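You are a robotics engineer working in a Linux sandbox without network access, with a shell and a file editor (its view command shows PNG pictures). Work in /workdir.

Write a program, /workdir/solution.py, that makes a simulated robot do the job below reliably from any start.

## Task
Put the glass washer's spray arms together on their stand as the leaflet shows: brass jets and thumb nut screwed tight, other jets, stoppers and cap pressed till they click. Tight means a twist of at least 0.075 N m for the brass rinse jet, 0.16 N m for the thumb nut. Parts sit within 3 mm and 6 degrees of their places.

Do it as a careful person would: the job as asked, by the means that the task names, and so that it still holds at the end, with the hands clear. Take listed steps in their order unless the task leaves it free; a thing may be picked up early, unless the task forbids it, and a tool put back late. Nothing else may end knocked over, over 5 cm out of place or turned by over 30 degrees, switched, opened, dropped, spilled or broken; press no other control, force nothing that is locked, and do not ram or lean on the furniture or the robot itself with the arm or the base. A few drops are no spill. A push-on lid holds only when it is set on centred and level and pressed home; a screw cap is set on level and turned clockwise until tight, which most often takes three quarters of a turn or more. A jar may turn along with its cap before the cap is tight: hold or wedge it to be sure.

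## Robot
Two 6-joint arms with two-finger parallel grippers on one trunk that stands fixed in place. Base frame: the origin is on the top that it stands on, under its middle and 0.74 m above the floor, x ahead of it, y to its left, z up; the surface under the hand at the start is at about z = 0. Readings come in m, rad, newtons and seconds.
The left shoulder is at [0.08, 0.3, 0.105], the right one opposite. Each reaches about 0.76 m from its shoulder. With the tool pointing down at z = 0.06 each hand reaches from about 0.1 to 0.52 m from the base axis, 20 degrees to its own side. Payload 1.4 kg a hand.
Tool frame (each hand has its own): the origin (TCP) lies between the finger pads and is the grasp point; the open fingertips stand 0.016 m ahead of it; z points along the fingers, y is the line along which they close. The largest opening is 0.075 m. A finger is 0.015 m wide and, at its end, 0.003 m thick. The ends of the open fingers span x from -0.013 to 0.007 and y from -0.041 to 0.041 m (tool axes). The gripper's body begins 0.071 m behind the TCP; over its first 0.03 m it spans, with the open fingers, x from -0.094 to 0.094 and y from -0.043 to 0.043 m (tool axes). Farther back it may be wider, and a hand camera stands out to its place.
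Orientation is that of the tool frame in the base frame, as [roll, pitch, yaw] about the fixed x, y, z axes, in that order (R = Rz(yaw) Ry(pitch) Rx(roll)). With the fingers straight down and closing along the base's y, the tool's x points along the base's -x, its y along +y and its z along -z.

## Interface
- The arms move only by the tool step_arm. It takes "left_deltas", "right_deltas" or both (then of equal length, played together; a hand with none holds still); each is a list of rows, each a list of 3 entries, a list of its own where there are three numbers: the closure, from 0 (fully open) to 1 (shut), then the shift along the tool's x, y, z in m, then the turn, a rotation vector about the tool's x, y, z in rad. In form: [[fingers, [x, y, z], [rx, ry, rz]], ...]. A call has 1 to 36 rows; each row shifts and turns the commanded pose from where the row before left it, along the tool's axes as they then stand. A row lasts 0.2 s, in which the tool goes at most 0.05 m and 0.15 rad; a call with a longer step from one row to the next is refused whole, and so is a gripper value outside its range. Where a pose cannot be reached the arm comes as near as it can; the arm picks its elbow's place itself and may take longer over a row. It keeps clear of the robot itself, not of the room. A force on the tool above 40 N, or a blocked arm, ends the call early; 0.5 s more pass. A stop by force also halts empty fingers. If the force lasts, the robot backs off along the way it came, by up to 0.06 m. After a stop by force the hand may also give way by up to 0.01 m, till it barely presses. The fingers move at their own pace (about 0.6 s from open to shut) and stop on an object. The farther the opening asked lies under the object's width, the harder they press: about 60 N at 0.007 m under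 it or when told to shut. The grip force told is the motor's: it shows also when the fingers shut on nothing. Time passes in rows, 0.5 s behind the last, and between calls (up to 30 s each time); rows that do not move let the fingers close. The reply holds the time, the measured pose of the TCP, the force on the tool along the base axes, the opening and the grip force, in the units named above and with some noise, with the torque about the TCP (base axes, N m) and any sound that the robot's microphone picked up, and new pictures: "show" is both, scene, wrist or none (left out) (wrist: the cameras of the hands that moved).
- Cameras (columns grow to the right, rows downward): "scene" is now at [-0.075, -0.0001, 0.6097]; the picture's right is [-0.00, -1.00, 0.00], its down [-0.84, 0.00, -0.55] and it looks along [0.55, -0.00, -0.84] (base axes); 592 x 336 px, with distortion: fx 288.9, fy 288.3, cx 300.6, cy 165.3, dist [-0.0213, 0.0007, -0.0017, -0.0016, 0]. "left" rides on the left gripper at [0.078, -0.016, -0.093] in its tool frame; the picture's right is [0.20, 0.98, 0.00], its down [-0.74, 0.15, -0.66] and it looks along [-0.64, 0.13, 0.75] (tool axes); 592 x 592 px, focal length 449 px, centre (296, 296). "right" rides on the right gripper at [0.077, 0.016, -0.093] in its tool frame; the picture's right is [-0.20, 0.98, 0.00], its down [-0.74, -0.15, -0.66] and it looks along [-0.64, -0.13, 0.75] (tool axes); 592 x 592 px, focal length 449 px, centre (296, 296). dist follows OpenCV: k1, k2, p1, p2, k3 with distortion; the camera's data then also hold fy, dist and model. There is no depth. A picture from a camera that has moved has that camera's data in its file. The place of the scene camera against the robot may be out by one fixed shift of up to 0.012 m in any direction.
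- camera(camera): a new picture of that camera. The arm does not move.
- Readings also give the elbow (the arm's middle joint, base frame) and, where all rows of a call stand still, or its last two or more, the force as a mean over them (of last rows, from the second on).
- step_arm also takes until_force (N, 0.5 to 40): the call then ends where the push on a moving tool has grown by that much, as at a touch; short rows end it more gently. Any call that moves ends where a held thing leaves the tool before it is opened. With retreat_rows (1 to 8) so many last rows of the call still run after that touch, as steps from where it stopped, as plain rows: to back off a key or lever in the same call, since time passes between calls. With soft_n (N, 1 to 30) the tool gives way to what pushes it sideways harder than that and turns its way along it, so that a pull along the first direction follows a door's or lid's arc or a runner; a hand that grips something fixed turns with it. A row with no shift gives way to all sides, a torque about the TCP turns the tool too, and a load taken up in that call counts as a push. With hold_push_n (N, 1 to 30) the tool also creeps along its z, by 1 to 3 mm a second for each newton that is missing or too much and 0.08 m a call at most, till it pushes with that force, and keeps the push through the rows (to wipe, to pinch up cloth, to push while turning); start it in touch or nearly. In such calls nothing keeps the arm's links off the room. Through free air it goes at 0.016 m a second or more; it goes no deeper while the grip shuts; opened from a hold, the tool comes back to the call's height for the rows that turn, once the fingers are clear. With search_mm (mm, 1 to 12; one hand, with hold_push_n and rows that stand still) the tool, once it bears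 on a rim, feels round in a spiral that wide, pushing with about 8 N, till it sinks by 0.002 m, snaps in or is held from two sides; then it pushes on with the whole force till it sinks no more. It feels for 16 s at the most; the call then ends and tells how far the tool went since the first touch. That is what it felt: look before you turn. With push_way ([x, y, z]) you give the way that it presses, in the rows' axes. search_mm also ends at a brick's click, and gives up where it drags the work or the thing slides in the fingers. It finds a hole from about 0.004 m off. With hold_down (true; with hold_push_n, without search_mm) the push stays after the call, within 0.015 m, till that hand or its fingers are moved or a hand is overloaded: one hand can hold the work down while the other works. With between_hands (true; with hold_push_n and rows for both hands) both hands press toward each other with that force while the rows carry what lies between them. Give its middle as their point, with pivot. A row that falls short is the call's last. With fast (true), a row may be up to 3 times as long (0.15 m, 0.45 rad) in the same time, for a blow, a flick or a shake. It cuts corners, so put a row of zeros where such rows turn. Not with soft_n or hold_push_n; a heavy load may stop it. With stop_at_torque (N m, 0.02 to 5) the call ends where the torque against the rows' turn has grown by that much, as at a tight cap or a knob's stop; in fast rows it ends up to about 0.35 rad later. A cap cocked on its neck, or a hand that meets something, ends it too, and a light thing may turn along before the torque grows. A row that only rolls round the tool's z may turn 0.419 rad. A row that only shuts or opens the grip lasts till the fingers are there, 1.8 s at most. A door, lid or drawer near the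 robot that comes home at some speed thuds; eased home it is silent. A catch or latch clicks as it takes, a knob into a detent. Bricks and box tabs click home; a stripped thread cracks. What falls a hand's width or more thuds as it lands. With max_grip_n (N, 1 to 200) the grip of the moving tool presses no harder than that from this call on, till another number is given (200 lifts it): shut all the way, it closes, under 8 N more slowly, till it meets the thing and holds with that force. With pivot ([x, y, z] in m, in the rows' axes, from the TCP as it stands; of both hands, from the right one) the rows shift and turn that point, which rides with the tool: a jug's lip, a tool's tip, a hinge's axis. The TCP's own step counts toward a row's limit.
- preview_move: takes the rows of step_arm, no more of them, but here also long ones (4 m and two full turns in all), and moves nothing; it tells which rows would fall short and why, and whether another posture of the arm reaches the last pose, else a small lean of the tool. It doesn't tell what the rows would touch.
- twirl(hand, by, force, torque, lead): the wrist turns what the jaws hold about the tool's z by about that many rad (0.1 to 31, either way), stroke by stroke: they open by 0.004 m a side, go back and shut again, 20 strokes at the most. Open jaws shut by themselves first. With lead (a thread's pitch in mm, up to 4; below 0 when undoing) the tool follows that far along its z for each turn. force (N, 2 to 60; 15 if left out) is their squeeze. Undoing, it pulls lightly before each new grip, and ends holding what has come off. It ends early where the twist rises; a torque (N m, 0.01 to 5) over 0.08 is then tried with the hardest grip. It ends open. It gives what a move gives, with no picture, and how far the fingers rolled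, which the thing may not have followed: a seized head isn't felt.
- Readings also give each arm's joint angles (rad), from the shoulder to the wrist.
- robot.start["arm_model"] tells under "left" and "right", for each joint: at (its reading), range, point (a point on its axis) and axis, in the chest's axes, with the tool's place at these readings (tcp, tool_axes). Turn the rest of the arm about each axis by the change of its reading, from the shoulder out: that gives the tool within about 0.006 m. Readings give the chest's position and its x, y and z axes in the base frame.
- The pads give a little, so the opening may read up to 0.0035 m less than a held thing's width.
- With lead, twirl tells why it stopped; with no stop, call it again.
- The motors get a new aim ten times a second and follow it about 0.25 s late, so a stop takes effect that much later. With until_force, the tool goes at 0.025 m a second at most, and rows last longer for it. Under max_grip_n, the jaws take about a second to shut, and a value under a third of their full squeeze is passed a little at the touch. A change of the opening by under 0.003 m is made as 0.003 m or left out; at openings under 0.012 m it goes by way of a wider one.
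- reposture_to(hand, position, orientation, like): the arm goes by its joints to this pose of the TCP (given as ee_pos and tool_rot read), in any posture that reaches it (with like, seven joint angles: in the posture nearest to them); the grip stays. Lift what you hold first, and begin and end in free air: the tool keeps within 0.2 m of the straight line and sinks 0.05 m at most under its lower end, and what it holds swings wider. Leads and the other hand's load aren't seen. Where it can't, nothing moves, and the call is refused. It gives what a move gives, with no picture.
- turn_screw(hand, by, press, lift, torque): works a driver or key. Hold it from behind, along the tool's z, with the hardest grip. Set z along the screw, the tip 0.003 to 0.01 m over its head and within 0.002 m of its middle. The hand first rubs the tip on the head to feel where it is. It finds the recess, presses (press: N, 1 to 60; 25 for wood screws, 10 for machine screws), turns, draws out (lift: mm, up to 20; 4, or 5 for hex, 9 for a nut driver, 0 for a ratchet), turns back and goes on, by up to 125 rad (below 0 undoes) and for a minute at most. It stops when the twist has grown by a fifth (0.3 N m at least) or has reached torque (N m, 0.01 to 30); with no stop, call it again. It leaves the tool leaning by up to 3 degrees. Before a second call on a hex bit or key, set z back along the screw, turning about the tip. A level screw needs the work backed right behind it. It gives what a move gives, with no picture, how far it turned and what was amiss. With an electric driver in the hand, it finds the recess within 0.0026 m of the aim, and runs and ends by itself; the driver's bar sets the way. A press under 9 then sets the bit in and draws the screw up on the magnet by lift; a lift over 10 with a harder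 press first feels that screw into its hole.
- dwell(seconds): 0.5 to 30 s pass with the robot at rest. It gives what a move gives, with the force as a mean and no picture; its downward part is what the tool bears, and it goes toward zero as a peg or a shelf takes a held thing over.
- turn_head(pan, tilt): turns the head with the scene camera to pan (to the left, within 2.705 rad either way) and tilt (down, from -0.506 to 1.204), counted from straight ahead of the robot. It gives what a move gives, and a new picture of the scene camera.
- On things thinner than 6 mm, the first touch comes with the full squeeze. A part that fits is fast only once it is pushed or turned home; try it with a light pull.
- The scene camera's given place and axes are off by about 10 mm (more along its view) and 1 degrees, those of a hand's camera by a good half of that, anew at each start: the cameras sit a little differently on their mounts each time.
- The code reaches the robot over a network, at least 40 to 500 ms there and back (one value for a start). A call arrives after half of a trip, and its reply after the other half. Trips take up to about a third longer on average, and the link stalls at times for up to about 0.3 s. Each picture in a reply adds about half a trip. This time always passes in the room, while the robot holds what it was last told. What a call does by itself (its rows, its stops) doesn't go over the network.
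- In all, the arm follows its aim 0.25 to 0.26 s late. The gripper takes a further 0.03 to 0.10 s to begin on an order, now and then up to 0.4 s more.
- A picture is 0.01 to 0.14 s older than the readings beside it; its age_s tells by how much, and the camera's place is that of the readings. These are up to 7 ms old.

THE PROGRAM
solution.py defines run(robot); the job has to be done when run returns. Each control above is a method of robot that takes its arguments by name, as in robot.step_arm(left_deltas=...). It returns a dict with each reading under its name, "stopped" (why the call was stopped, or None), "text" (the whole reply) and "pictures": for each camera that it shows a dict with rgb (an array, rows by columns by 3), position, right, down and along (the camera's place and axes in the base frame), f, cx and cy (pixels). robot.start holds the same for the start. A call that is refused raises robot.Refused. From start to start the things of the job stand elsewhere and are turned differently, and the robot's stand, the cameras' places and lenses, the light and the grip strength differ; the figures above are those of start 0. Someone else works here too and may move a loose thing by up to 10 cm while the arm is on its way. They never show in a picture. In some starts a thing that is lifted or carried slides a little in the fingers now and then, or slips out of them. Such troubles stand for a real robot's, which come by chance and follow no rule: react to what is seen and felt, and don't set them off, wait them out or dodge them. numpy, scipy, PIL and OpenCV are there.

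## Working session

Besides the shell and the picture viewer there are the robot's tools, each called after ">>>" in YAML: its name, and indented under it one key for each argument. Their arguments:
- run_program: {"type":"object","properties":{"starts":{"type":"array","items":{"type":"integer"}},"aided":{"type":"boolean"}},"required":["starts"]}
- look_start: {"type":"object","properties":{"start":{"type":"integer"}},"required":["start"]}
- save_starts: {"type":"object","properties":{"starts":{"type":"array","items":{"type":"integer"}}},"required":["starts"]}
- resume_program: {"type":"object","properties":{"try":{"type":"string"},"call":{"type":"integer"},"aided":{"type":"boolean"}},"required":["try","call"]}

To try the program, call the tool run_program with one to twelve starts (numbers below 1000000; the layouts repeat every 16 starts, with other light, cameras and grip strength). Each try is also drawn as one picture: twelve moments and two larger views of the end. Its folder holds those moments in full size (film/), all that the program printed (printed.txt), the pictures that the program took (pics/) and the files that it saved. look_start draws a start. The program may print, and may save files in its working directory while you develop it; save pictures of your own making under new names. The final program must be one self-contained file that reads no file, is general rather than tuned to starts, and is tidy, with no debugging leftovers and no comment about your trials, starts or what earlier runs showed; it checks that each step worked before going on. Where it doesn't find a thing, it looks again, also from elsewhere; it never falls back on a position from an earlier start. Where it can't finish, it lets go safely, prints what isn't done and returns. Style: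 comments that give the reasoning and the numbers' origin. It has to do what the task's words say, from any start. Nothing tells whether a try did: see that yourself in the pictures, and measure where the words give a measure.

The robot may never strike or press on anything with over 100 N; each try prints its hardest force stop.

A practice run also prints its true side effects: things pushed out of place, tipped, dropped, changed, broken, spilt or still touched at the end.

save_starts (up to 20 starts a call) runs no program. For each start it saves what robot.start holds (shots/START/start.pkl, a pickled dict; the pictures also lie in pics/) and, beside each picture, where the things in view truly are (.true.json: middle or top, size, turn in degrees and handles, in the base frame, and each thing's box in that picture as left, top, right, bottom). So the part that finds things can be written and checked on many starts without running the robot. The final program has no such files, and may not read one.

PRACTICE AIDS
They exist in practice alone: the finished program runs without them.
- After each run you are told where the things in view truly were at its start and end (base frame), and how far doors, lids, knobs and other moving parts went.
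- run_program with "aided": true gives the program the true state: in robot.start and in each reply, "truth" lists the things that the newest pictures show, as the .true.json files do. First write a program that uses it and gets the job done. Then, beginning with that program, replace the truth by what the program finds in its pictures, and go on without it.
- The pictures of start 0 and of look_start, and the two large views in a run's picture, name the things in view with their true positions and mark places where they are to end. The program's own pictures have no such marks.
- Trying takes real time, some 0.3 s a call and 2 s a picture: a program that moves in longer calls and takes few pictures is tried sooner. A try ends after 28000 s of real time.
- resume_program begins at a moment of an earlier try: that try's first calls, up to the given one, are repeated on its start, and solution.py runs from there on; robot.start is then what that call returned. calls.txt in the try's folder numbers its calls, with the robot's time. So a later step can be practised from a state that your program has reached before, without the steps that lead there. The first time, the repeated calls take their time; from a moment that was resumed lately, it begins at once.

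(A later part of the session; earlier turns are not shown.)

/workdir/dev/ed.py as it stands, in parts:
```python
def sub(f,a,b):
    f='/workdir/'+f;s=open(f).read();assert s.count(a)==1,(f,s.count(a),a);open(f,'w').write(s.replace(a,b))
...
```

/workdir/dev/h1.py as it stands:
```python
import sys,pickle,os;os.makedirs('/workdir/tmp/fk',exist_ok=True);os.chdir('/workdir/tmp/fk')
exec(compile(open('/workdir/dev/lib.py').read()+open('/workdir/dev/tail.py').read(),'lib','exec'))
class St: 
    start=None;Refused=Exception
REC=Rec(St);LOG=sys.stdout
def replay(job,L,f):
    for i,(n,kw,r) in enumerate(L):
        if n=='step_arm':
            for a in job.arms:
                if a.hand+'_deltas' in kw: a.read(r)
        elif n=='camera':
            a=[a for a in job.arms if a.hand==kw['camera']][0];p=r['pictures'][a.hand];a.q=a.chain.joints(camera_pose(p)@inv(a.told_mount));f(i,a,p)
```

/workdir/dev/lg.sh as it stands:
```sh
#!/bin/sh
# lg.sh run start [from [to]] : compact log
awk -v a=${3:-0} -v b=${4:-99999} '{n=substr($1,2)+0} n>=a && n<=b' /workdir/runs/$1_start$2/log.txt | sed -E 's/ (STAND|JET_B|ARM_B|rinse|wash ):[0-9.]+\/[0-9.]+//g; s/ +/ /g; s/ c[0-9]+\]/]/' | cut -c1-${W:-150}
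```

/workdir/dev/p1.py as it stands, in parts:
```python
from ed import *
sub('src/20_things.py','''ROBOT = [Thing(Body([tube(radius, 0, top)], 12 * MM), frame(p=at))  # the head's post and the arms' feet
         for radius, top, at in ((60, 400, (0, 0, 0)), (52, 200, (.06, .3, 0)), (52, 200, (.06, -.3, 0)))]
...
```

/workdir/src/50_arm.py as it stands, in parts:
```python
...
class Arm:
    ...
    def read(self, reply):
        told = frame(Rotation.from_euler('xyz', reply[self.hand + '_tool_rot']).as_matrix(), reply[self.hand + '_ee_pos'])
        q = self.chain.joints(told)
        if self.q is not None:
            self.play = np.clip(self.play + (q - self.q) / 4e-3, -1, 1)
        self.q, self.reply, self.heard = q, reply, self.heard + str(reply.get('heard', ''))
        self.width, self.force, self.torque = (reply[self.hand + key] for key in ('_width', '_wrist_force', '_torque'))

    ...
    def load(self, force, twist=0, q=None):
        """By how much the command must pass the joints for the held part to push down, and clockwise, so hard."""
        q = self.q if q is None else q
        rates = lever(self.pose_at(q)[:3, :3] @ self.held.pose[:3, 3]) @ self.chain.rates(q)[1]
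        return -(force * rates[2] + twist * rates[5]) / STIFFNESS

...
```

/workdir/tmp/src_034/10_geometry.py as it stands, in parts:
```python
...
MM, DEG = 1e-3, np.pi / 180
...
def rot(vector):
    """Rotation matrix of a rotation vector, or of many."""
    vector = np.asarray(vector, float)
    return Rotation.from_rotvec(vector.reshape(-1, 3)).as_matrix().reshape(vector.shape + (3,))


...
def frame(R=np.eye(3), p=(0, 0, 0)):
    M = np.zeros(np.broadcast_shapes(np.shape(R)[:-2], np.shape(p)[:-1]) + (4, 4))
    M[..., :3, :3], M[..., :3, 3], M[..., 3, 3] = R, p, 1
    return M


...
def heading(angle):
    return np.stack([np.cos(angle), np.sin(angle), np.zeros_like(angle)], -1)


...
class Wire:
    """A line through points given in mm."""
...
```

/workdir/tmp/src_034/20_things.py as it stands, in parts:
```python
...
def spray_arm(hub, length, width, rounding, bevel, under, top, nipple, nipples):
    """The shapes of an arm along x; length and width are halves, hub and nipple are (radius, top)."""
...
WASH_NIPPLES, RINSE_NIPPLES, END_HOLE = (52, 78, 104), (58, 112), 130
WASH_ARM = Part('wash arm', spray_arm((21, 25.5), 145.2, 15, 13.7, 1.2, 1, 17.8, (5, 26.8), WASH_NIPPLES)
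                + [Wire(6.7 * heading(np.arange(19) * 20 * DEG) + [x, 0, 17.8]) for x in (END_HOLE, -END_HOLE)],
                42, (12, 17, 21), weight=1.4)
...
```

View /workdir/runs/034_start97/film.png

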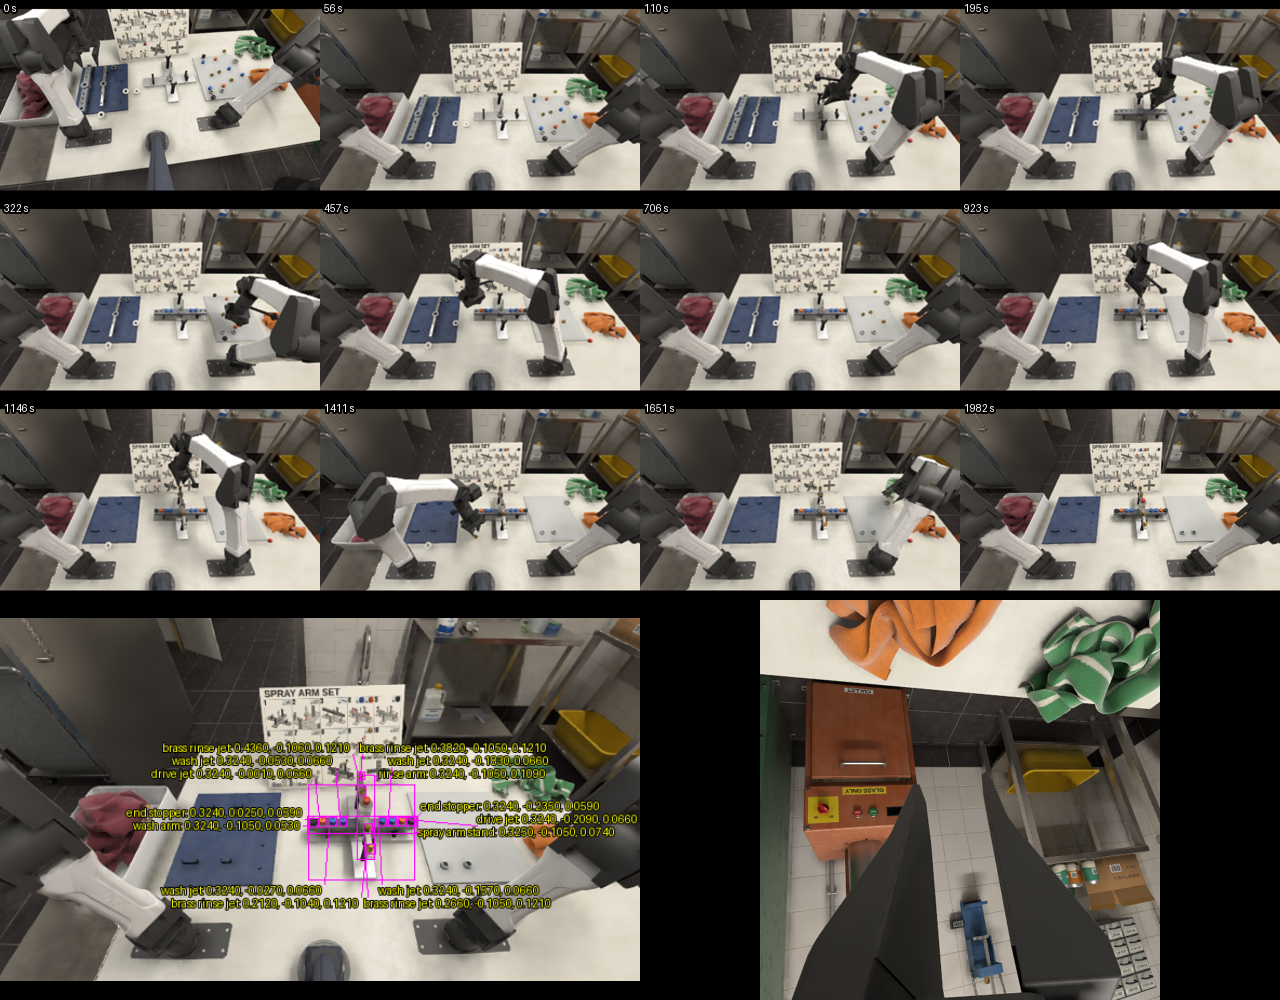

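```bash
cd /workdir; cat > /tmp/e.py <<'E'
exec(open('dev/ed.py').read())
f='src/20_things.py'
sub(f,"spray_arm((21, 25.5), 145.2, 15, 13.7, 1.2, 1, 17.8, (5, 26.8), WASH_NIPPLES)","spray_arm((21, 25.5), 145, 15, 14, .5, 1.8, 17.3, (5, 26.8), WASH_NIPPLES)")
sub(f,"Wire(6.7 * heading(np.arange(19) * 20 * DEG) + [x, 0, 17.8])","Wire(6.85 * heading(np.arange(19) * 20 * DEG) + [x, 0, 17.3])")
E
python3 /tmp/e.py; ./build.sh dev; cat dev/exp.py; cat dev/k6.py | head -30; W=150 dev/lg.sh 034 98 | grep -B12 -A6 "this hold" | head -70
```

```text
def experiment(robot): real_run(robot)
# dry run of the regrasp planner with awkward parts placed as in the layouts
exec(open('/workdir/dev/h1.py').read())
CK={BLUE_JET:'ck_*_wash_arm',ORANGE_JET:'ck_*_wash_arm',STOPPER:'ck_*_orange_jet',BRASS_JET:'ck_*_rinse_arm',NUT:'ck_*_brass_jet',CAP:'ck_*_thumb_nut',SLEEVE:'ck_*_stopper',RING:'ck_*_sleeve'}
import glob
def chain(kind,x,y,tilt,yaw):
    f=sorted(glob.glob('/workdir/runs/027_start0/'+CK[kind]+'.pkl'),key=lambda f:int(f.split('ck_')[1].split('_')[0]))[-1]
    job=load(f);w=job.world;P=job.planner;P.failures=[];S=w.stand
    for t in w.loose():
        if t.kind is kind or norm(t.middle[:2]-[x*MM-.01,y*MM])<.04: w.forget(t)
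    for t in list(w.built):
        if t.kind is kind and kind is not RING: w.forget(t)
    host=lambda k:[t for t in w.built if t.kind is k][0]
    seat={BLUE_JET:lambda:Seat(kind,'press',host(WASH_ARM),(52.3,0,17.9),9,9),ORANGE_JET:lambda:Seat(kind,'press',host(WASH_ARM),(104.7,0,17.9),9,9),STOPPER:lambda:Seat(kind,'press',host(WASH_ARM),(END_HOLE,0,8.6),9,9),
      BRASS_JET:lambda:Seat(kind,'screw',host(RINSE_ARM),(58.5,0,16.8),8,8),NUT:lambda:Seat(NUT,'screw',S,(0,0,123.7),24.3,24.3),CAP:lambda:Seat(CAP,'press',S,(0,0,139),9,9),SLEEVE:lambda:Seat(kind,'slip',S,(0,0,63),60,85),RING:lambda:Seat(kind,'slip',S,(0,0,85.8),38,62)}[kind]()
    R=rot(yaw*DEG*UP)@rot(tilt*DEG*EY);p=np.array([x-10,y,0])*MM;p[2]=(w.floor(p) if tilt%90==0 else 0)-((kind.corners-kind.middle)@R[2]).min()
    t=w.enter(Thing(kind,frame(R,p-R@kind.middle)),spread(1,1));t.score=.7;o='%s(%d,%d t%d y%d):'%(kind.name,x,y,tilt,yaw);t0=time.time()
    for _ in range(6):
        t,cost,arm,after,goal=P.choose([t],seat)
        if cost>AWKWARD:
            t1=time.time();s=P.shoving(t)
            if s: o+=' | (%.1f) shove %s %s x%s z%s %.0fs'%(cost,s[0].hand[0],(s[2][:2]*1000).round(),s[1][:3,0].round(1),s[1][:3,2].round(1),time.time()-t1);t.pose=nudge(t.pose,np.r_[s[2]*(1-11*MM/norm(s[2])),0,0,0]);t.pose=raised(t.pose,w.floor(t.middle,-.005)-t.dots[:,2].min());continue
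        if not arm: o+=' FAIL';break
        tk=P.taking(arm,t);c=tk+after;g,s=np.unravel_index(c.argmin(),c.shape);le,gr,G=holds(kind)
        o+=' | %s lean %d (%.1f+%.1f)'%(arm.hand[0],le[g]/DEG,tk[g,s],after[g,s]);w.forget(t);arm.held=Thing(kind,inv(G[g,s]))
        if goal is seat: o+=' seat %.1f'%job.best_turn(arm,seat)[0];arm.held=None;break
        cost,tool,pose=P.setting_down(arm,goal);o+=' rest %.1f t%d'%(cost,np.degrees(np.arccos((tool@arm.held.pose)[2,2])));arm.held=None
        t=w.enter(Thing(kind,pose),spread(1,1));t.score=.7
    print(o,'%.0fs'%(time.time()-t0),flush=True)
if __name__=='__main__':
  L=[(STOPPER,128,-340,180,0),(STOPPER,124,-340,180,0),(STOPPER,167,-295,180,0),(STOPPER,163,-295,0,0),(STOPPER,151,-325,90,168),(STOPPER,155,-325,90,90),(NUT,175,-291,23,180),(NUT,170,-291,23,180)]+[(k,x,y,90,yaw) for k,x,y in [(SLEEVE,450,104),(BLUE_JET,490,-310),(BLUE_JET,163,-485)] for yaw in (0,90)]
[477 1399s] turned 2.80 [ 0.3 1.2 -0.3 -0.2 -0.3 -113.5] T [-0.06 -0.13 0.07] 0.0163 24.9
[478 1402s] turned 2.86 [ 0.3 0.5 -0.4 -0.1 -0.1 -133.7] T [-0.05 0.02 0.04] 0.0163 25.0
[479 1404s] turned 2.91 [ 0.6 0.7 -0.6 -0.4 -0.4 -153.2] T [0.01 0.05 0.05] 0.0163 24.6
[480 1407s] turned 2.97 [ 0.4 0.8 -0.6 -0.6 -0.1 -172.9] T [ 0.03 -0.03 0.18] 0.0163 24.8
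[481 1410s] turned 2.99 [ 0.8 0.5 -0.7 0.4 -0. 178. ] T [-0.01 0.07 0.21] 0.0163 25.2
[484 1413s] look r d=[ 0. -0.3 1. 0.1 0.1 -0.1]
[484 1413s] home brass jet(212,-99,122 t0 s0.00) [ 0.1 0.1 -0.4 -0. -0.1 47. ]
[484 1413s] plan brass jet(457,-326,16 t0 s0.68) 0.4 right screw
[485 1420s] arrived [ 2.5 -0.6 -2.1 -0.2 -0.3 -0.5]
[486 1420s] look r d=[ 0. 0.8 -0.8 0. -0.1 0. ]
[488 1426s] at grasp brass jet(457,-326,16 t0 s0.68) [ 0.2 0.8 0.3 -0.1 0.3 -0.3]
[489 1428s] width 0.016 51.9
[489 1428s] SETBACK this hold will not do
[489 1428s] SETBACK this hold will not do
[489 1428s] SETBACK this hold will not do
[491 1436s] look r d=[ 1.5 1. 0. -0.1 -0.1 -0.3] HELD 0.67 p[ 3.4 -0.1 19.8] ax[-0.18 -0. -0.98]
[492 1440s] down [-0.7 -3. -0.1 -0.6 0.2 -0.9] cost 0.03 tilt 1
[495 1444s] look r d=[ 0.1 0.3 -0.1 0. 0. 0. ] 
[495 1444s] plan brass jet(208,17,9 t0 s0.74) 0.5 right screw
[496 1449s] arrived [-0.7 -1.9 1.6 0.3 -0.7 -1.1]
[497 1449s] look r d=[-0.2 0.4 0. 0.1 0. 0.1] 
```

>>> run_program:
  starts: [103,105,106,107]

```text
start 103: the program ran to its end; ended at 1961 s after 676 calls; force stops 0; side effects: none; picture: runs/035_start103/film.png
truly, at the start (base frame, m): spray arm stand middle [0.284, -0.091, 0.074], turned 6.0 degrees; bearing ring middle [0.182, 0.272, 0.013], turned -41.0 degrees; bearing ring middle [0.295, 0.102, 0.005], turned -98.0 degrees; bearing ring middle [0.28, 0.199, 0.013], turned -154.0 degrees; spacer sleeve middle [0.375, 0.166, 0.019], turned -96.0 degrees; wash arm middle [0.325, 0.335, 0.032], turned 0.0 degrees; rinse arm middle [0.325, 0.245, 0.031], turned -90.0 degrees; drive jet middle [0.4, -0.45, 0.017], turned 125.0 degrees; wash jet middle [0.409, -0.322, 0.017], turned 46.0 degrees; wash jet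 middle [0.485, -0.343, 0.009], turned 126.0 degrees; wash jet middle [0.245, -0.453, 0.017], turned -21.0 degrees; wash jet middle [0.32, -0.401, 0.017], turned -177.0 degrees; drive jet middle [0.355, -0.443, 0.017], turned 60.0 degrees; end stopper middle [0.237, -0.28, 0.019], turned -157.0 degrees; end stopper middle [0.238, -0.538, 0.011], turned -137.0 degrees; brass rinse jet middle [0.292, -0.31, 0.017], turned -90.0 degrees
truly, at the end (base frame, m): spray arm stand middle [0.284, -0.091, 0.074], turned 6.0 degrees; bearing ring middle [0.284, -0.091, 0.092], turned -61.0 degrees; bearing ring middle [0.284, -0.09, 0.119], turned 172.0 degrees; spacer sleeve middle [0.284, -0.09, 0.076], turned 140.0 degrees; wash arm middle [0.285, -0.091, 0.053], turned 6.0 degrees; rinse arm middle [0.284, -0.09, 0.109], turned -174.0 degrees; drive jet middle [0.181, -0.103, 0.066], turned -98.0 degrees; wash jet middle [0.336, -0.085, 0.066], turned 82.0 degrees; wash jet middle [0.207, -0.1, 0.066], turned -129.0 degrees; wash jet middle [0.233, -0.097, 0.066], turned 108.0 degrees; wash jet middle [0.362, -0.082, 0.066], turned 130.0 degrees; drive jet middle [0.388, -0.08, 0.066], turned -38.0 degrees; end stopper middle [0.414, -0.077, 0.059], turned 69.0 degrees; end stopper middle [0.155, -0.105, 0.059], turned 68.0 degrees; brass rinse jet middle [0.29, -0.148, 0.121], turned 5.0 degrees; brass rinse jet middle [0.273, 0.022, 0.121], turned 57.0 degrees
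All parts are in place, clicked in or screwed tight.

start 105: the program ran to its end; ended at 9148 s after 1976 calls; force stops 0; side effects: none; picture: runs/035_start105/film.png
truly, at the start (base frame, m): spray arm stand middle [0.325, -0.105, 0.074], turned -90.0 degrees; bearing ring middle [0.277, 0.271, 0.013], turned -27.0 degrees; bearing ring middle [0.369, 0.218, 0.013], turned 170.0 degrees; bearing ring middle [0.353, 0.164, 0.013], turned -89.0 degrees; spacer sleeve middle [0.45, 0.104, 0.013], turned 6.0 degrees; wash arm middle [0.326, 0.338, 0.032], turned 1.0 degrees; rinse arm middle [0.259, 0.202, 0.021], turned 54.0 degrees; drive jet middle [0.183, -0.277, 0.017], turned 14.0 degrees; wash jet middle [0.49, -0.31, 0.009], turned 99.0 degrees; wash jet middle [0.163, -0.485, 0.009], turned 0.0 degrees; wash jet middle [0.36, -0.355, 0.017], turned 105.0 degrees; wash jet middle [0.314, -0.376, 0.017], turned -34.0 degrees; drive jet middle [0.327, -0.322, 0.017], turned -90.0 degrees; end stopper middle [0.179, -0.315, 0.019], turned -24.0 degrees; brass rinse jet middle [0.279, -0.331, 0.017], turned -42.0 degrees; brass rinse jet middle [0.337, -0.412, 0.017], turned -118.0 degrees
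truly, at the end (base frame, m): spray arm stand middle [0.309, -0.1, 0.074], turned -81.0 degrees; bearing ring middle [0.277, 0.271, 0.013], turned -27.0 degrees; bearing ring middle [0.353, 0.164, 0.013], turned -89.0 degrees; spacer sleeve middle [0.45, 0.104, 0.013], turned 6.0 degrees; wash arm middle [0.309, -0.101, 0.053], turned -81.0 degrees; rinse arm middle [0.259, 0.202, 0.021], turned 54.0 degrees; drive jet middle [0.326, -0.204, 0.066], turned -122.0 degrees; wash jet middle [0.322, -0.178, 0.066], turned 27.0 degrees; wash jet middle [0.297, -0.024, 0.066], turned -116.0 degrees; wash jet middle [0.318, -0.153, 0.066], turned 167.0 degrees; wash jet middle [0.301, -0.05, 0.066], turned 98.0 degrees; drive jet middle [0.292, 0.001, 0.066], turned 65.0 degrees; end stopper middle [0.288, 0.028, 0.06], turned -8.0 degrees; end stopper middle [0.33, -0.229, 0.059], turned 81.0 degrees; brass rinse jet middle [0.279, -0.331, 0.017], turned -42.0 degrees; brass rinse jet middle [0.289, -0.46, 0.017], turned -117.0 degrees
Not finished: no stopper is to be seen. Not in place: 2 ring, 1 sleeve, 1 rinse arm, 1 stopper, 4 brass jet, 1 thumb nut, 1 red cap.

start 106: the program ran to its end; ended at 2226 s after 758 calls; force stops 0; side effects: none; picture: runs/035_start106/film.png
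truly, at the start (base frame, m): spray arm stand middle [0.325, -0.105, 0.074], turned -90.0 degrees; bearing ring middle [0.182, 0.216, 0.013], turned 174.0 degrees; bearing ring middle [0.24, 0.215, 0.013], turned 99.0 degrees; bearing ring middle [0.308, 0.216, 0.013], turned 148.0 degrees; spacer sleeve middle [0.401, 0.165, 0.019], turned 20.0 degrees; wash arm middle [0.325, 0.335, 0.032], turned 0.0 degrees; rinse arm middle [0.259, 0.198, 0.029], turned 54.0 degrees; drive jet middle [0.464, -0.441, 0.017], turned 107.0 degrees; wash jet middle [0.464, -0.302, 0.017], turned -87.0 degrees; wash jet middle [0.339, -0.303, 0.017], turned 92.0 degrees; wash jet middle [0.36, -0.338, 0.017], turned -130.0 degrees; drive jet middle [0.35, -0.424, 0.017], turned 61.0 degrees; end stopper middle [0.249, -0.279, 0.019], turned 16.0 degrees; brass rinse jet middle [0.31, -0.357, 0.017], turned 106.0 degrees; brass rinse jet middle [0.302, -0.396, 0.017], turned -33.0 degrees; brass rinse jet middle [0.397, -0.338, 0.017], turned 173.0 degrees
truly, at the end (base frame, m): spray arm stand middle [0.325, -0.105, 0.074], turned -90.0 degrees; bearing ring middle [0.325, -0.105, 0.119], turned -39.0 degrees; bearing ring middle [0.326, -0.105, 0.092], turned 87.0 degrees; wash arm middle [0.325, -0.105, 0.053], turned -90.0 degrees; rinse arm middle [0.326, -0.105, 0.109], turned 90.0 degrees; drive jet middle [0.325, -0.001, 0.066], turned -35.0 degrees; wash jet middle [0.324, -0.183, 0.066], turned 84.0 degrees; wash jet middle [0.325, -0.053, 0.066], turned 143.0 degrees; wash jet middle [0.325, -0.027, 0.066], turned -88.0 degrees; wash jet middle [0.324, -0.157, 0.066], turned 154.0 degrees; drive jet middle [0.324, -0.209, 0.066], turned -87.0 degrees; end stopper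 middle [0.325, 0.025, 0.059], turned 156.0 degrees; end stopper middle [0.324, -0.235, 0.059], turned -124.0 degrees; brass rinse jet middle [0.384, -0.105, 0.121], turned 157.0 degrees; brass rinse jet middle [0.268, -0.105, 0.121], turned -135.0 degrees; brass rinse jet middle [0.214, -0.104, 0.121], turned -166.0 degrees
All parts are in place, clicked in or screwed tight.

start 107: the program ran to its end; ended at 2131 s after 757 calls; force stops 0; side effects: none; picture: runs/035_start107/film.png
truly, at the start (base frame, m): spray arm stand middle [0.302, -0.106, 0.074], turned -87.0 degrees; bearing ring middle [0.211, 0.111, 0.009], turned -17.0 degrees; bearing ring middle [0.278, 0.207, 0.013], turned -12.0 degrees; bearing ring middle [0.273, 0.082, 0.005], turned -127.0 degrees; spacer sleeve middle [0.434, 0.188, 0.019], turned -155.0 degrees; wash arm middle [0.325, 0.335, 0.032], turned 0.0 degrees; rinse arm middle [0.248, 0.177, 0.021], turned 84.0 degrees; wash jet middle [0.421, -0.48, 0.017], turned -11.0 degrees; wash jet middle [0.392, -0.305, 0.017], turned 133.0 degrees; wash jet middle [0.328, -0.302, 0.017], turned -159.0 degrees; wash jet middle [0.365, -0.37, 0.017], turned -90.0 degrees; drive jet middle [0.324, -0.377, 0.017], turned 5.0 degrees; end stopper middle [0.178, -0.326, 0.019], turned -74.0 degrees; end stopper middle [0.468, -0.413, 0.019], turned -85.0 degrees; brass rinse jet middle [0.244, -0.371, 0.017], turned -120.0 degrees; brass rinse jet middle [0.302, -0.338, 0.017], turned 178.0 degrees
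truly, at the end (base frame, m): spray arm stand middle [0.302, -0.106, 0.074], turned -87.0 degrees; bearing ring middle [0.302, -0.107, 0.119], turned -175.0 degrees; bearing ring middle [0.302, -0.106, 0.092], turned -42.0 degrees; spacer sleeve middle [0.303, -0.106, 0.076], turned 64.0 degrees; wash arm middle [0.302, -0.107, 0.053], turned -87.0 degrees; rinse arm middle [0.301, -0.106, 0.109], turned 93.0 degrees; drive jet middle [0.296, -0.003, 0.066], turned 16.0 degrees; wash jet middle [0.306, -0.185, 0.066], turned -147.0 degrees; wash jet middle [0.299, -0.055, 0.066], turned -117.0 degrees; wash jet middle [0.297, -0.029, 0.066], turned 3.0 degrees; wash jet middle [0.305, -0.159, 0.066], turned -95.0 degrees; drive jet middle [0.308, -0.211, 0.066], turned -137.0 degrees; end stopper middle [0.309, -0.236, 0.059], turned 100.0 degrees; end stopper middle [0.294, 0.023, 0.059], turned 81.0 degrees; brass rinse jet middle [0.243, -0.109, 0.121], turned -80.0 degrees; brass rinse jet middle [0.189, -0.111, 0.121], turned 162.0 degrees
All parts are in place, clicked in or screwed tight.
```

```bash
cd /workdir; for s in 103 105 106 107; do echo == $s; grep -E "SETBACK|STOPPED|shove " runs/035_start$s/log.txt | sed -E 's/ c[0-9]+\]/]/' | cut -c1-110 | head -60; done; ls runs/035_start105/ck*
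```

```text
== 103
[28 123s] SETBACK the ring misses the spindle
[234 624s] SETBACK the stopper does not go on
[245 648s] SETBACK the stopper does not click
[259 685s] SETBACK no sleeve shows there
== 105
[100 310s] SETBACK the blue jet lies otherwise
[116 367s] SETBACK no blue jet shows there
[121 405s] SETBACK the blue jet lies otherwise
[257 867s] STOPPED step_arm stopped in row 3 (right hand): the arm was blocked (hand on something outside); th
[259 869s] SETBACK the stopper does not click
[273 913s] STOPPED step_arm stopped in row 3 (right hand): the arm was blocked (hand on something outside); th
[275 915s] SETBACK the stopper does not click
[286 939s] STOPPED step_arm stopped in row 3 (right hand): the arm was blocked (hand on something outside); th
[288 941s] SETBACK the stopper does not click
[298 977s] SETBACK no stopper shows there
[365 1343s] SETBACK no stopper is to be seen
[432 1655s] SETBACK no stopper is to be seen
[499 1955s] SETBACK no stopper is to be seen
[566 2238s] SETBACK no stopper is to be seen
[633 2526s] SETBACK no stopper is to be seen
[700 2806s] SETBACK no stopper is to be seen
[767 3117s] SETBACK no stopper is to be seen
[834 3439s] SETBACK no stopper is to be seen
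[901 3788s] SETBACK no stopper is to be seen
[968 4116s] SETBACK no stopper is to be seen
[1035 4469s] SETBACK no stopper is to be seen
[1102 4834s] SETBACK no stopper is to be seen
[1169 5203s] SETBACK no stopper is to be seen
[1236 5533s] SETBACK no stopper is to be seen
[1304 5844s] SETBACK no stopper is to be seen
[1371 6230s] SETBACK no stopper is to be seen
[1438 6647s] SETBACK no stopper is to be seen
[1505 7063s] SETBACK no stopper is to be seen
[1572 7364s] SETBACK no stopper is to be seen
[1639 7657s] SETBACK no stopper is to be seen
[1706 7941s] SETBACK no stopper is to be seen
[1773 8232s] SETBACK no stopper is to be seen
[1840 8547s] SETBACK no stopper is to be seen
[1907 8842s] SETBACK no stopper is to be seen
[1974 9137s] SETBACK no stopper is to be seen
== 106
[268 690s] SETBACK no ring shows there
[339 1060s] SETBACK no rinse arm is to be seen
== 107
[201 542s] SETBACK the stopper does not go on
[215 568s] SETBACK the stopper does not click
[230 594s] SETBACK the stopper does not click
[276 708s] SETBACK no sleeve shows there
[525 1466s] SETBACK no brass jet shows there
[532 1493s] SETBACK no brass jet shows there
runs/035_start105/ck_154_blue_jet.pkl
runs/035_start105/ck_196_blue_jet.pkl
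runs/035_start105/ck_210_orange_jet.pkl
runs/035_start105/ck_226_orange_jet.pkl
runs/035_start105/ck_243_stopper.pkl
runs/035_start105/ck_45_ring.pkl
runs/035_start105/ck_65_wash_arm.pkl
runs/035_start105/ck_83_blue_jet.pkl
runs/035_start105/ck_98_blue_jet.pkl
```

```bash
cd /workdir; grep -h "pressed" runs/035_start10[3567]/log.txt | sed -E 's/ c[0-9]+\]/]/; s/ +/ /g' | cut -c1-120 | awk '{print}' | grep -v "pressed 22 .* snap" | head -60; grep -h "pressed 22 .* snap" runs/035_start10[3567]/log.txt | sed -E 's/ c[0-9]+\]/]/; s/ +/ /g' | cut -c1-120 | head -8
```

```text
[209 568s] pressed 22 -5.8 [1.9, 1.8, 19.5] [-0. -1. -6.5 -0.4 0.2 -0.1]
[210 569s] pressed 31 -9.9 snap [2.6, 1.5, 25.0] [ -1.8 -2.1 -10.6 -0.6 0.8 -0.7]
[241 643s] pressed 22 -0.1 [-0.8, 2.1, 18.9] [-2.5 -4. -5.3 -0.7 0.4 -0.1]
[242 644s] pressed 31 -1.3 [-0.5, 1.3, 26.5] [-3.9 -4.9 -6.5 -1. 0.6 -0.1]
[243 646s] pressed 40 -2.2 [-1.9, 1.4, 34.6] [-4.5 -5.5 -7.4 -1.2 0.8 -0.3]
[244 647s] pressed 42 -2.5 [-2.4, 2.3, 35.9] [-4.5 -5.6 -7.7 -1.2 0.9 -0.3]
[252 668s] pressed 22 -4.1 [-0.2, 1.2, 18.0] [-3.6 -2. -5.3 -0.9 1.3 0. ]
[253 669s] pressed 31 -8.1 snap [1.4, 2.4, 24.0] [-5.4 -3.6 -9.3 -1.4 1.7 0.1]
[238 823s] pressed 22 -2.6 [0.8, 0.6, 19.2] [-0.9 -0. -3.8 0.6 -0.3 0. ]
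[239 825s] pressed 31 -6.5 snap [1.0, -1.5, 25.9] [-2.9 0.2 -7.7 0.6 0.4 0.3]
[254 863s] pressed 22 -2.8 [-0.3, 0.1, 17.8] [-1. -0. -4.3 0.3 0.3 0. ]
[255 864s] pressed 31 -6.1 [-0.8, -1.1, 26.4] [-2.5 -1.5 -7.7 -0.4 0.8 0. ]
[256 866s] pressed 40 -10.5 [0.8, 1.3, 33.0] [ -3.2 -2.2 -12.1 -0.9 1.3 0.1]
[258 868s] pressed 43 -1.0 [0.3, 1.1, 3.3] [-0.4 -0.2 -2.5 0.1 0.1 0.1]
[270 908s] pressed 22 -3.3 [0.5, -1.2, 16.8] [-1.1 1.7 -4.7 0.1 0.4 0.1]
[271 910s] pressed 31 -5.8 [0.9, 1.2, 27.0] [-2.1 0.2 -7.2 -0.2 0.6 0.1]
[272 911s] pressed 40 -10.8 [1.6, 1.4, 32.0] [ -2.5 -0.1 -12.2 -0.7 1.1 0.2]
[274 914s] pressed 44 -1.5 [0.1, 0.0, 3.8] [-0.1 0.9 -2.9 0.3 -0.1 0.1]
[284 936s] pressed 22 -4.1 [-0.9, -1.1, 23.0] [ 0.5 1.1 -4.6 -0. 0.4 -0.2]
[285 937s] pressed 31 -10.6 [-0.1, 1.4, 30.8] [ -0.6 -0.5 -11.1 -0.9 0.9 -0.2]
[287 940s] pressed 37 -1.2 [0.3, 0.6, 2.0] [ 0.7 1.1 -1.7 0. 0. -0.1]
[210 562s] pressed 22 -3.4 [0.7, -1.1, 18.5] [-1.2 -1.5 -4.5 -0.6 -0. -0. ]
[211 564s] pressed 31 -5.8 [1.8, -1.0, 26.5] [-3.1 -1.8 -7. -0.6 0.1 -0. ]
[212 565s] pressed 40 -8.7 [1.3, -1.7, 31.3] [-4. -1.8 -9.9 -0.7 0.8 0.1]
[213 566s] pressed 45 -9.6 [1.5, -0.3, 35.3] [ -4. -1.9 -10.8 -0.7 0.9 0. ]
[214 567s] pressed 47 -9.7 [1.6, -0.8, 37.2] [ -4.1 -1.8 -10.9 -0.7 0.9 0. ]
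[225 588s] pressed 22 -3.9 [0.1, -0.1, 17.2] [-3.7 -2.3 -6.2 -0.7 0.9 -0. ]
[226 589s] pressed 31 -8.6 [2.1, -0.2, 22.4] [ -6.8 -2.1 -10.9 -0.9 2. -0. ]
[227 590s] pressed 40 -9.4 [2.6, -0.5, 30.9] [ -7.2 -2.2 -11.8 -0.9 2.2 -0. ]
[228 592s] pressed 45 -10.5 [1.6, 0.1, 34.6] [ -8. -2.2 -12.9 -0.9 2.4 0.1]
[229 593s] pressed 48 -10.8 [2.7, -0.3, 37.5] [ -8.2 -2.2 -13.2 -0.9 2.4 0.1]
[248 644s] pressed 22 -4.8 [1.8, 0.6, 17.0] [-3.8 -1.3 -5.3 -0.4 0.8 -0.1]
[249 646s] pressed 31 -9.2 [2.4, 2.8, 22.4] [-7. -1.7 -9.7 -0.5 1.9 -0.1]
[250 647s] pressed 40 -11.4 snap [4.3, 1.4, 29.2] [ -7.6 -1.6 -11.9 -0.5 2. -0.1]
[91 295s] pressed 22 -2.7 snap [0.3, -0.7, 18.7] [-0.9 -0.3 -3.5 -0.4 0.2 -0.1]
[121 359s] pressed 22 -1.9 snap [0.0, -0.3, 19.3] [-0.2 2.1 -3.2 0.1 0.3 -0.1]
[137 396s] pressed 22 -3.4 snap [1.5, 0.8, 18.2] [-0.6 -0. -5.5 -0.1 0.2 -0.1]
[155 441s] pressed 22 -1.8 snap [0.4, -1.6, 18.5] [-0.2 1.8 -2.7 -0.1 0.4 -0.2]
[172 480s] pressed 22 -3.4 snap [2.3, 2.1, 18.6] [-0.6 -1.1 -4.3 -0.3 0.3 -0. ]
[194 528s] pressed 22 -2.1 snap [0.4, -1.3, 19.4] [-0.3 1.5 -2.5 -0.3 0.5 -0.2]
[671 1949s] pressed 22 -2.5 snap [1.0, 0.7, 20.4] [-0.7 -0.3 -3.3 -0.1 0.2 0. ]
[79 252s] pressed 22 -1.9 snap [1.2, -1.2, 19.8] [ 0.1 -1.4 -8. -0.3 -0.2 -0. ]
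```

```bash
cd /workdir; W=200 dev/lg.sh 035 105 236 302; ls runs/035_start105/v2[4-9]*.jpg | tr '\n' ' '
```

```text
[236 818s] look r d=[ 0.3 0.2 0.3 -0.1 0. -0. ] HELD 0.56 p[ 2. -0.1 28.7] ax[-0.02 -0.01 -1. ]
[236 818s] miss [ 0.44 -0.13] 3.4
[237 822s] down [ 0.6 -0.3 1.2 -0. -0.3 0.1]
[238 823s] pressed 22 -2.6 [0.8, 0.6, 19.2] [-0.9 -0. -3.8 0.6 -0.3 0. ]
[239 825s] >> heard snap
[239 825s] pressed 31 -6.5 snap [1.0, -1.5, 25.9] [-2.9 0.2 -7.7 0.6 0.4 0.3]
[243 830s] look r d=[-0.1 -0.1 -0.1 -0. -0. 0. ]
[243 830s] placed z 46.8 0.58
[243 830s] plan stopper(180,-312,18 t0 s0.66) 0.0 right press
[244 837s] arrived [-2.2 -0.1 -0.6 0.1 0.2 0.1]
[245 837s] look r d=[-0.9 -0.6 -0.5 0.1 -0.1 0. ]
[246 844s] at grasp stopper(180,-312,18 t0 s0.66) [ 0.5 -0. -0.8 0.3 -0.1 0.2]
[247 845s] width 0.0205 51.6
[248 851s] arrived [ 1.1 -1.9 -0.3 -0.2 0.1 0.2] cost 1.38 rise 0
[249 851s] look r d=[ 0.3 -0. -0.9 -0. 0.2 -0. ] HELD 0.63 p[ 1.4 -0.1 27.6] ax[-0.03 -0.01 -1. ]
[252 857s] look r d=[-0.7 0.6 0. 0. 0. 0.1] HELD 0.64 p[ 1.6 -0.1 27.4] ax[-0.03 -0.01 -1. ]
[252 857s] miss [-0.07 0.36] 2.5
[253 861s] down [-0.9 0.4 1.5 0.3 -0.3 -0.1]
[254 863s] pressed 22 -2.8 [-0.3, 0.1, 17.8] [-1. -0. -4.3 0.3 0.3 0. ]
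[255 864s] pressed 31 -6.1 [-0.8, -1.1, 26.4] [-2.5 -1.5 -7.7 -0.4 0.8 0. ]
[256 866s] pressed 40 -10.5 [0.8, 1.3, 33.0] [ -3.2 -2.2 -12.1 -0.9 1.3 0.1]
[257 867s] STOPPED step_arm stopped in row 3 (right hand): the arm was blocked (hand on something outside); the commanded pose is now the measured one
[258 868s] pressed 43 -1.0 [0.3, 1.1, 3.3] [-0.4 -0.2 -2.5 0.1 0.1 0.1]
[259 869s] SETBACK the stopper does not click
[260 873s] arrived [-2.1 -0.6 0.7 -0.4 0.1 -0.2] cost 3.62 rise 0
[261 873s] look r d=[ 0.1 0.9 -0.3 -0.1 0. 0.1] HELD 0.60 p[ 1.6 -0.1 27.4] ax[-0.03 -0.01 -1. ]
[265 899s] arrived [-0.4 -0.1 -0.9 -0.1 0.2 0.1] cost 2.51 rise 0
[266 899s] look r d=[ 0.1 -0.7 0.4 -0. -0.1 -0.1] HELD 0.59 p[ 1.7 -0.1 27.3] ax[-0.03 -0.01 -1. ]
[268 903s] look r d=[ 0.1 0.2 -0.3 -0. 0. -0. ] HELD 0.59 p[ 1.7 -0.1 27.3] ax[-0.03 -0.01 -1. ]
[268 903s] miss [ 0.41 -0.17] 3.5
[269 907s] down [ 0.4 0.6 1.4 0.4 -0.3 0. ]
[270 908s] pressed 22 -3.3 [0.5, -1.2, 16.8] [-1.1 1.7 -4.7 0.1 0.4 0.1]
[271 910s] pressed 31 -5.8 [0.9, 1.2, 27.0] [-2.1 0.2 -7.2 -0.2 0.6 0.1]
[272 911s] pressed 40 -10.8 [1.6, 1.4, 32.0] [ -2.5 -0.1 -12.2 -0.7 1.1 0.2]
[273 913s] STOPPED step_arm stopped in row 3 (right hand): the arm was blocked (hand on something outside); the commanded pose is now the measured one
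[274 914s] pressed 44 -1.5 [0.1, 0.0, 3.8] [-0.1 0.9 -2.9 0.3 -0.1 0.1]
[275 915s] SETBACK the stopper does not click
[277 921s] arrived [ 0.2 0.2 -1.3 -0.2 -0.1 0.2] cost 3.72 rise 0
[278 921s] look r d=[-0.2 0.3 -0.2 0. 0. 0.1] HELD 0.63 p[ 1.8 -0.1 27.3] ax[-0.04 -0.01 -1. ]
[281 926s] look r d=[-0.3 0.2 0.1 -0. -0.1 0. ] HELD 0.62 p[ 1.9 -0.1 27.2] ax[-0.05 -0.01 -1. ]
[281 926s] miss [0.3 0.58] 2.7
[282 931s] down [ 0.3 2.5 8.5 1. -0.8 0.1]
[283 934s] turned on 60 [-1.7 1.6 0.5 -0.5 0.8 -0.9]
[284 936s] pressed 22 -4.1 [-0.9, -1.1, 23.0] [ 0.5 1.1 -4.6 -0. 0.4 -0.2]
[285 937s] pressed 31 -10.6 [-0.1, 1.4, 30.8] [ -0.6 -0.5 -11.1 -0.9 0.9 -0.2]
[286 939s] STOPPED step_arm stopped in row 3 (right hand): the arm was blocked (hand on something outside); the commanded pose is now the measured one
[287 940s] pressed 37 -1.2 [0.3, 0.6, 2.0] [ 0.7 1.1 -1.7 0. 0. -0.1]
[288 941s] SETBACK the stopper does not click
[291 946s] look r d=[-0.7 -1.5 0.1 0. 0. -0.1] HELD 0.55 p[ 1.8 -0.1 27.3] ax[-0.05 -0.01 -1. ]
[292 954s] down [ 73.4 8.5 44.8 4.1 -18.3 -1.9] cost 0.00 tilt 18
[295 958s] look r d=[-0.2 0. -0.1 0. 0. -0. ]
[295 958s] plan stopper(200,19,10 t0 s0.00) -0.0 left press
[297 977s] arrived [ 1.5 1.9 0.8 -0.6 0. 1. ]
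[298 977s] look l d=[-0.3 0.1 0.2 0.2 0.2 -0.2] -stopper(200,19,10 t0 s0.00)
[298 977s] SETBACK no stopper shows there
[299 977s] look l d=[-0.1 0. -0.1 0. -0. -0. ] -thumb nut(158,253,10 t35 s0.35)
runs/035_start105/v243.jpg runs/035_start105/v245.jpg runs/035_start105/v249.jpg runs/035_start105/v252.jpg runs/035_start105/v261.jpg runs/035_start105/v266.jpg runs/035_start105/v268.jpg runs/035_start105/v278.jpg runs/035_start105/v281.jpg runs/035_start105/v291.jpg runs/035_start105/v295.jpg runs/035_start105/v298.jpg runs/035_start105/v299.jpg 
```

```bash
cd /workdir; cat > dev/k38.py <<'E'
exec(open('/workdir/dev/h1.py').read())
S,L=pickle.load(open('/workdir/runs/035_start105/log.pkl','rb'))
for n in range(284,296):
    k=L[n-1];r=k[2];h='right'
    rows=k[1].get('right_deltas',[])
    print(n,k[0],len(rows),{a:b for a,b in k[1].items() if 'deltas' not in a and a!='like'} if k[0]=='step_arm' else '',np.round(np.sum([x[1] for x in rows],0)*1000) if rows else '',r.get('time'),r.get(h+'_ee_pos'),r.get(h+'_joint angles'),r.get(h+'_wrist_force'),r.get(h+'_width'),r.get('stopped'),r.get('heard'),[a for a in r if 'reach' in a or 'short' in a])
E
python3 dev/k38.py; python3 dev/m.py tmp/m1.png 3 0.8 runs/035_start105/v{281,291,295,298}.jpg runs/035_start105/film/0{3,4}*.png; cat dev/m.py; ls runs/035_start105/film
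```

```text
284 step_arm 3 {} [-8.  4. 60.] 935.8 [0.3307, 0.0193, 0.0683] [0.909, 0.817, 0.0, 0.908, 1.436, 1.587, -0.354] [-0.9, -1.1, 23.0] 0.0205 None None []
285 step_arm 3 {} [-2.  1. 25.] 937.2 [0.3296, 0.0176, 0.062] [0.909, 0.829, 0.0, 0.915, 1.435, 1.587, -0.354] [-0.1, 1.4, 30.8] 0.0205 None None []
286 step_arm 3 {} [-1.  1. 17.] 938.9 [0.3305, 0.0194, 0.0703] [0.911, 0.817, 0.0, 0.901, 1.442, 1.588, -0.354] [0.1, 0.9, 4.6] 0.0205 stopped in row 3 (right hand): the arm was blocked (hand on something outside); the commanded pose is now the measured one None []
287 reposture_to 0   939.9 [0.3306, 0.0196, 0.0712] [0.913, 0.813, 0.0, 0.901, 1.442, 1.59, -0.354] [0.3, 0.6, 2.0] 0.0205 None None []
288 step_arm 2 {} [ 5.  1. 10.] 941.2 [0.3308, 0.0187, 0.071] [0.911, 0.815, 0.0, 0.901, 1.442, 1.588, -0.354] [1.2, 1.8, 4.5] 0.0205 None None []
289 step_arm 13 {'fast': False} [ 45. 116.  15.] 945.4 [0.2826, 0.0191, 0.071] [1.108, 0.419, 0.0, 1.553, 0.951, 1.85, -0.267] [10.9, -3.0, 8.4] 0.0205 None None []
290 reposture_to 0   946.5 [0.2868, 0.0207, 0.0727] [1.105, 0.417, 0.0, 1.553, 0.934, 1.861, -0.269] [0.3, -0.5, 1.5] 0.0205 None None []
291 camera 0   None None None None None None None []
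292 step_arm 24 {'fast': False} [39. 87. 42.] 954.0 [0.2819, 0.0175, 0.0678] [1.108, 0.421, 0.0, 1.564, 0.946, 1.852, -0.262] [12.8, -2.4, 19.8] 0.0205 None None []
293 step_arm 5 {'max_grip_n': 200} [-36. -83. -48.] 956.0 [0.2863, 0.0183, 0.0723] [1.105, 0.415, 0.0, 1.557, 0.942, 1.864, -0.265] [-0.4, -0.1, 0.1] 0.0324 None None []
294 step_arm 8 {'fast': False} [ -6. -10. -27.] 958.5 [0.2854, 0.0179, 0.098] [1.107, 0.407, 0.0, 1.466, 1.047, 1.862, -0.265] [-0.6, -1.7, -1.1] 0.0324 None None []
295 camera 0   None None None None None None None []
import sys,cv2,numpy as np
# m.py out cols scale files...
out,cols,k=sys.argv[1],int(sys.argv[2]),float(sys.argv[3]);ims=[cv2.resize(cv2.imread(f),None,fx=k,fy=k,interpolation=cv2.INTER_AREA) for f in sys.argv[4:]]
h,w=max(i.shape[0] for i in ims),max(i.shape[1] for i in ims);M=np.zeros((h*-(-len(ims)//cols),w*cols,3),np.uint8)
for i,im in enumerate(ims): M[i//cols*h:i//cols*h+im.shape[0],i%cols*w:i%cols*w+im.shape[1]]=im
cv2.imwrite(out,M)
00_0s.png
01_230s.png
02_885s.png
03_1598s.png
04_2680s.png
05_3454s.png
06_4484s.png
07_5546s.png
08_6663s.png
09_7375s.png
10_8244s.png
11_9148s.png
```

```bash
cd /workdir; cat > dev/k38.py <<'E'
exec(open('/workdir/dev/h1.py').read())
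S,L=pickle.load(open('/workdir/runs/035_start105/log.pkl','rb'))
for n in (260,276,277,289):
    k=L[n-1];r=L[n-2][2];h='right'
    M=frame(Rotation.from_euler('xyz',r[h+'_tool_rot']).as_matrix(),r[h+'_ee_pos']);o=[]
    for row in k[1].get('right_deltas',[]):
        M=M@frame(rot(np.array(row[2])),np.array(row[1]));o.append((M[:3,3]*1000).round().astype(int).tolist())
    print(n,k[0],r[h+'_ee_pos'],o,k[2][h+'_ee_pos'])
E
python3 dev/k38.py; python3 dev/m.py tmp/m1.png 3 0.8 runs/035_start105/v{278,281,291,295,298}.jpg runs/035_start105/film/02*.png
```

```text
260 step_arm [0.3315, 0.0202, 0.0728] [[327, 21, 75], [327, 16, 69], [331, 11, 79], [328, 14, 85], [330, 16, 83], [331, 17, 83], [332, 18, 82], [332, 18, 82], [332, 18, 82], [332, 19, 89]] [0.331, 0.02, 0.0934]
276 step_arm [0.3315, 0.0202, 0.0741] [[328, 19, 65], [327, 16, 71], [325, 18, 99], [329, 21, 97], [331, 23, 95], [331, 23, 95], [331, 23, 95], [331, 23, 94], [331, 23, 94], [330, 24, 94], [329, 23, 94], [329, 23, 94], [329, 23, 94], [329, 23, 94], [331, 20, 88]] [0.3319, 0.0203, 0.0914]
277 reposture_to [0.3319, 0.0203, 0.0914] [] [0.332, 0.0202, 0.0914]
289 step_arm [0.3308, 0.0187, 0.071] [[327, 25, 78], [329, 22, 102], [327, 26, 99], [317, 33, 92], [304, 34, 87], [292, 36, 81], [267, 36, 67], [233, 26, 52], [216, 16, 47], [212, 12, 47], [212, 12, 47], [212, 12, 47], [212, 12, 44]] [0.2826, 0.0191, 0.071]
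```

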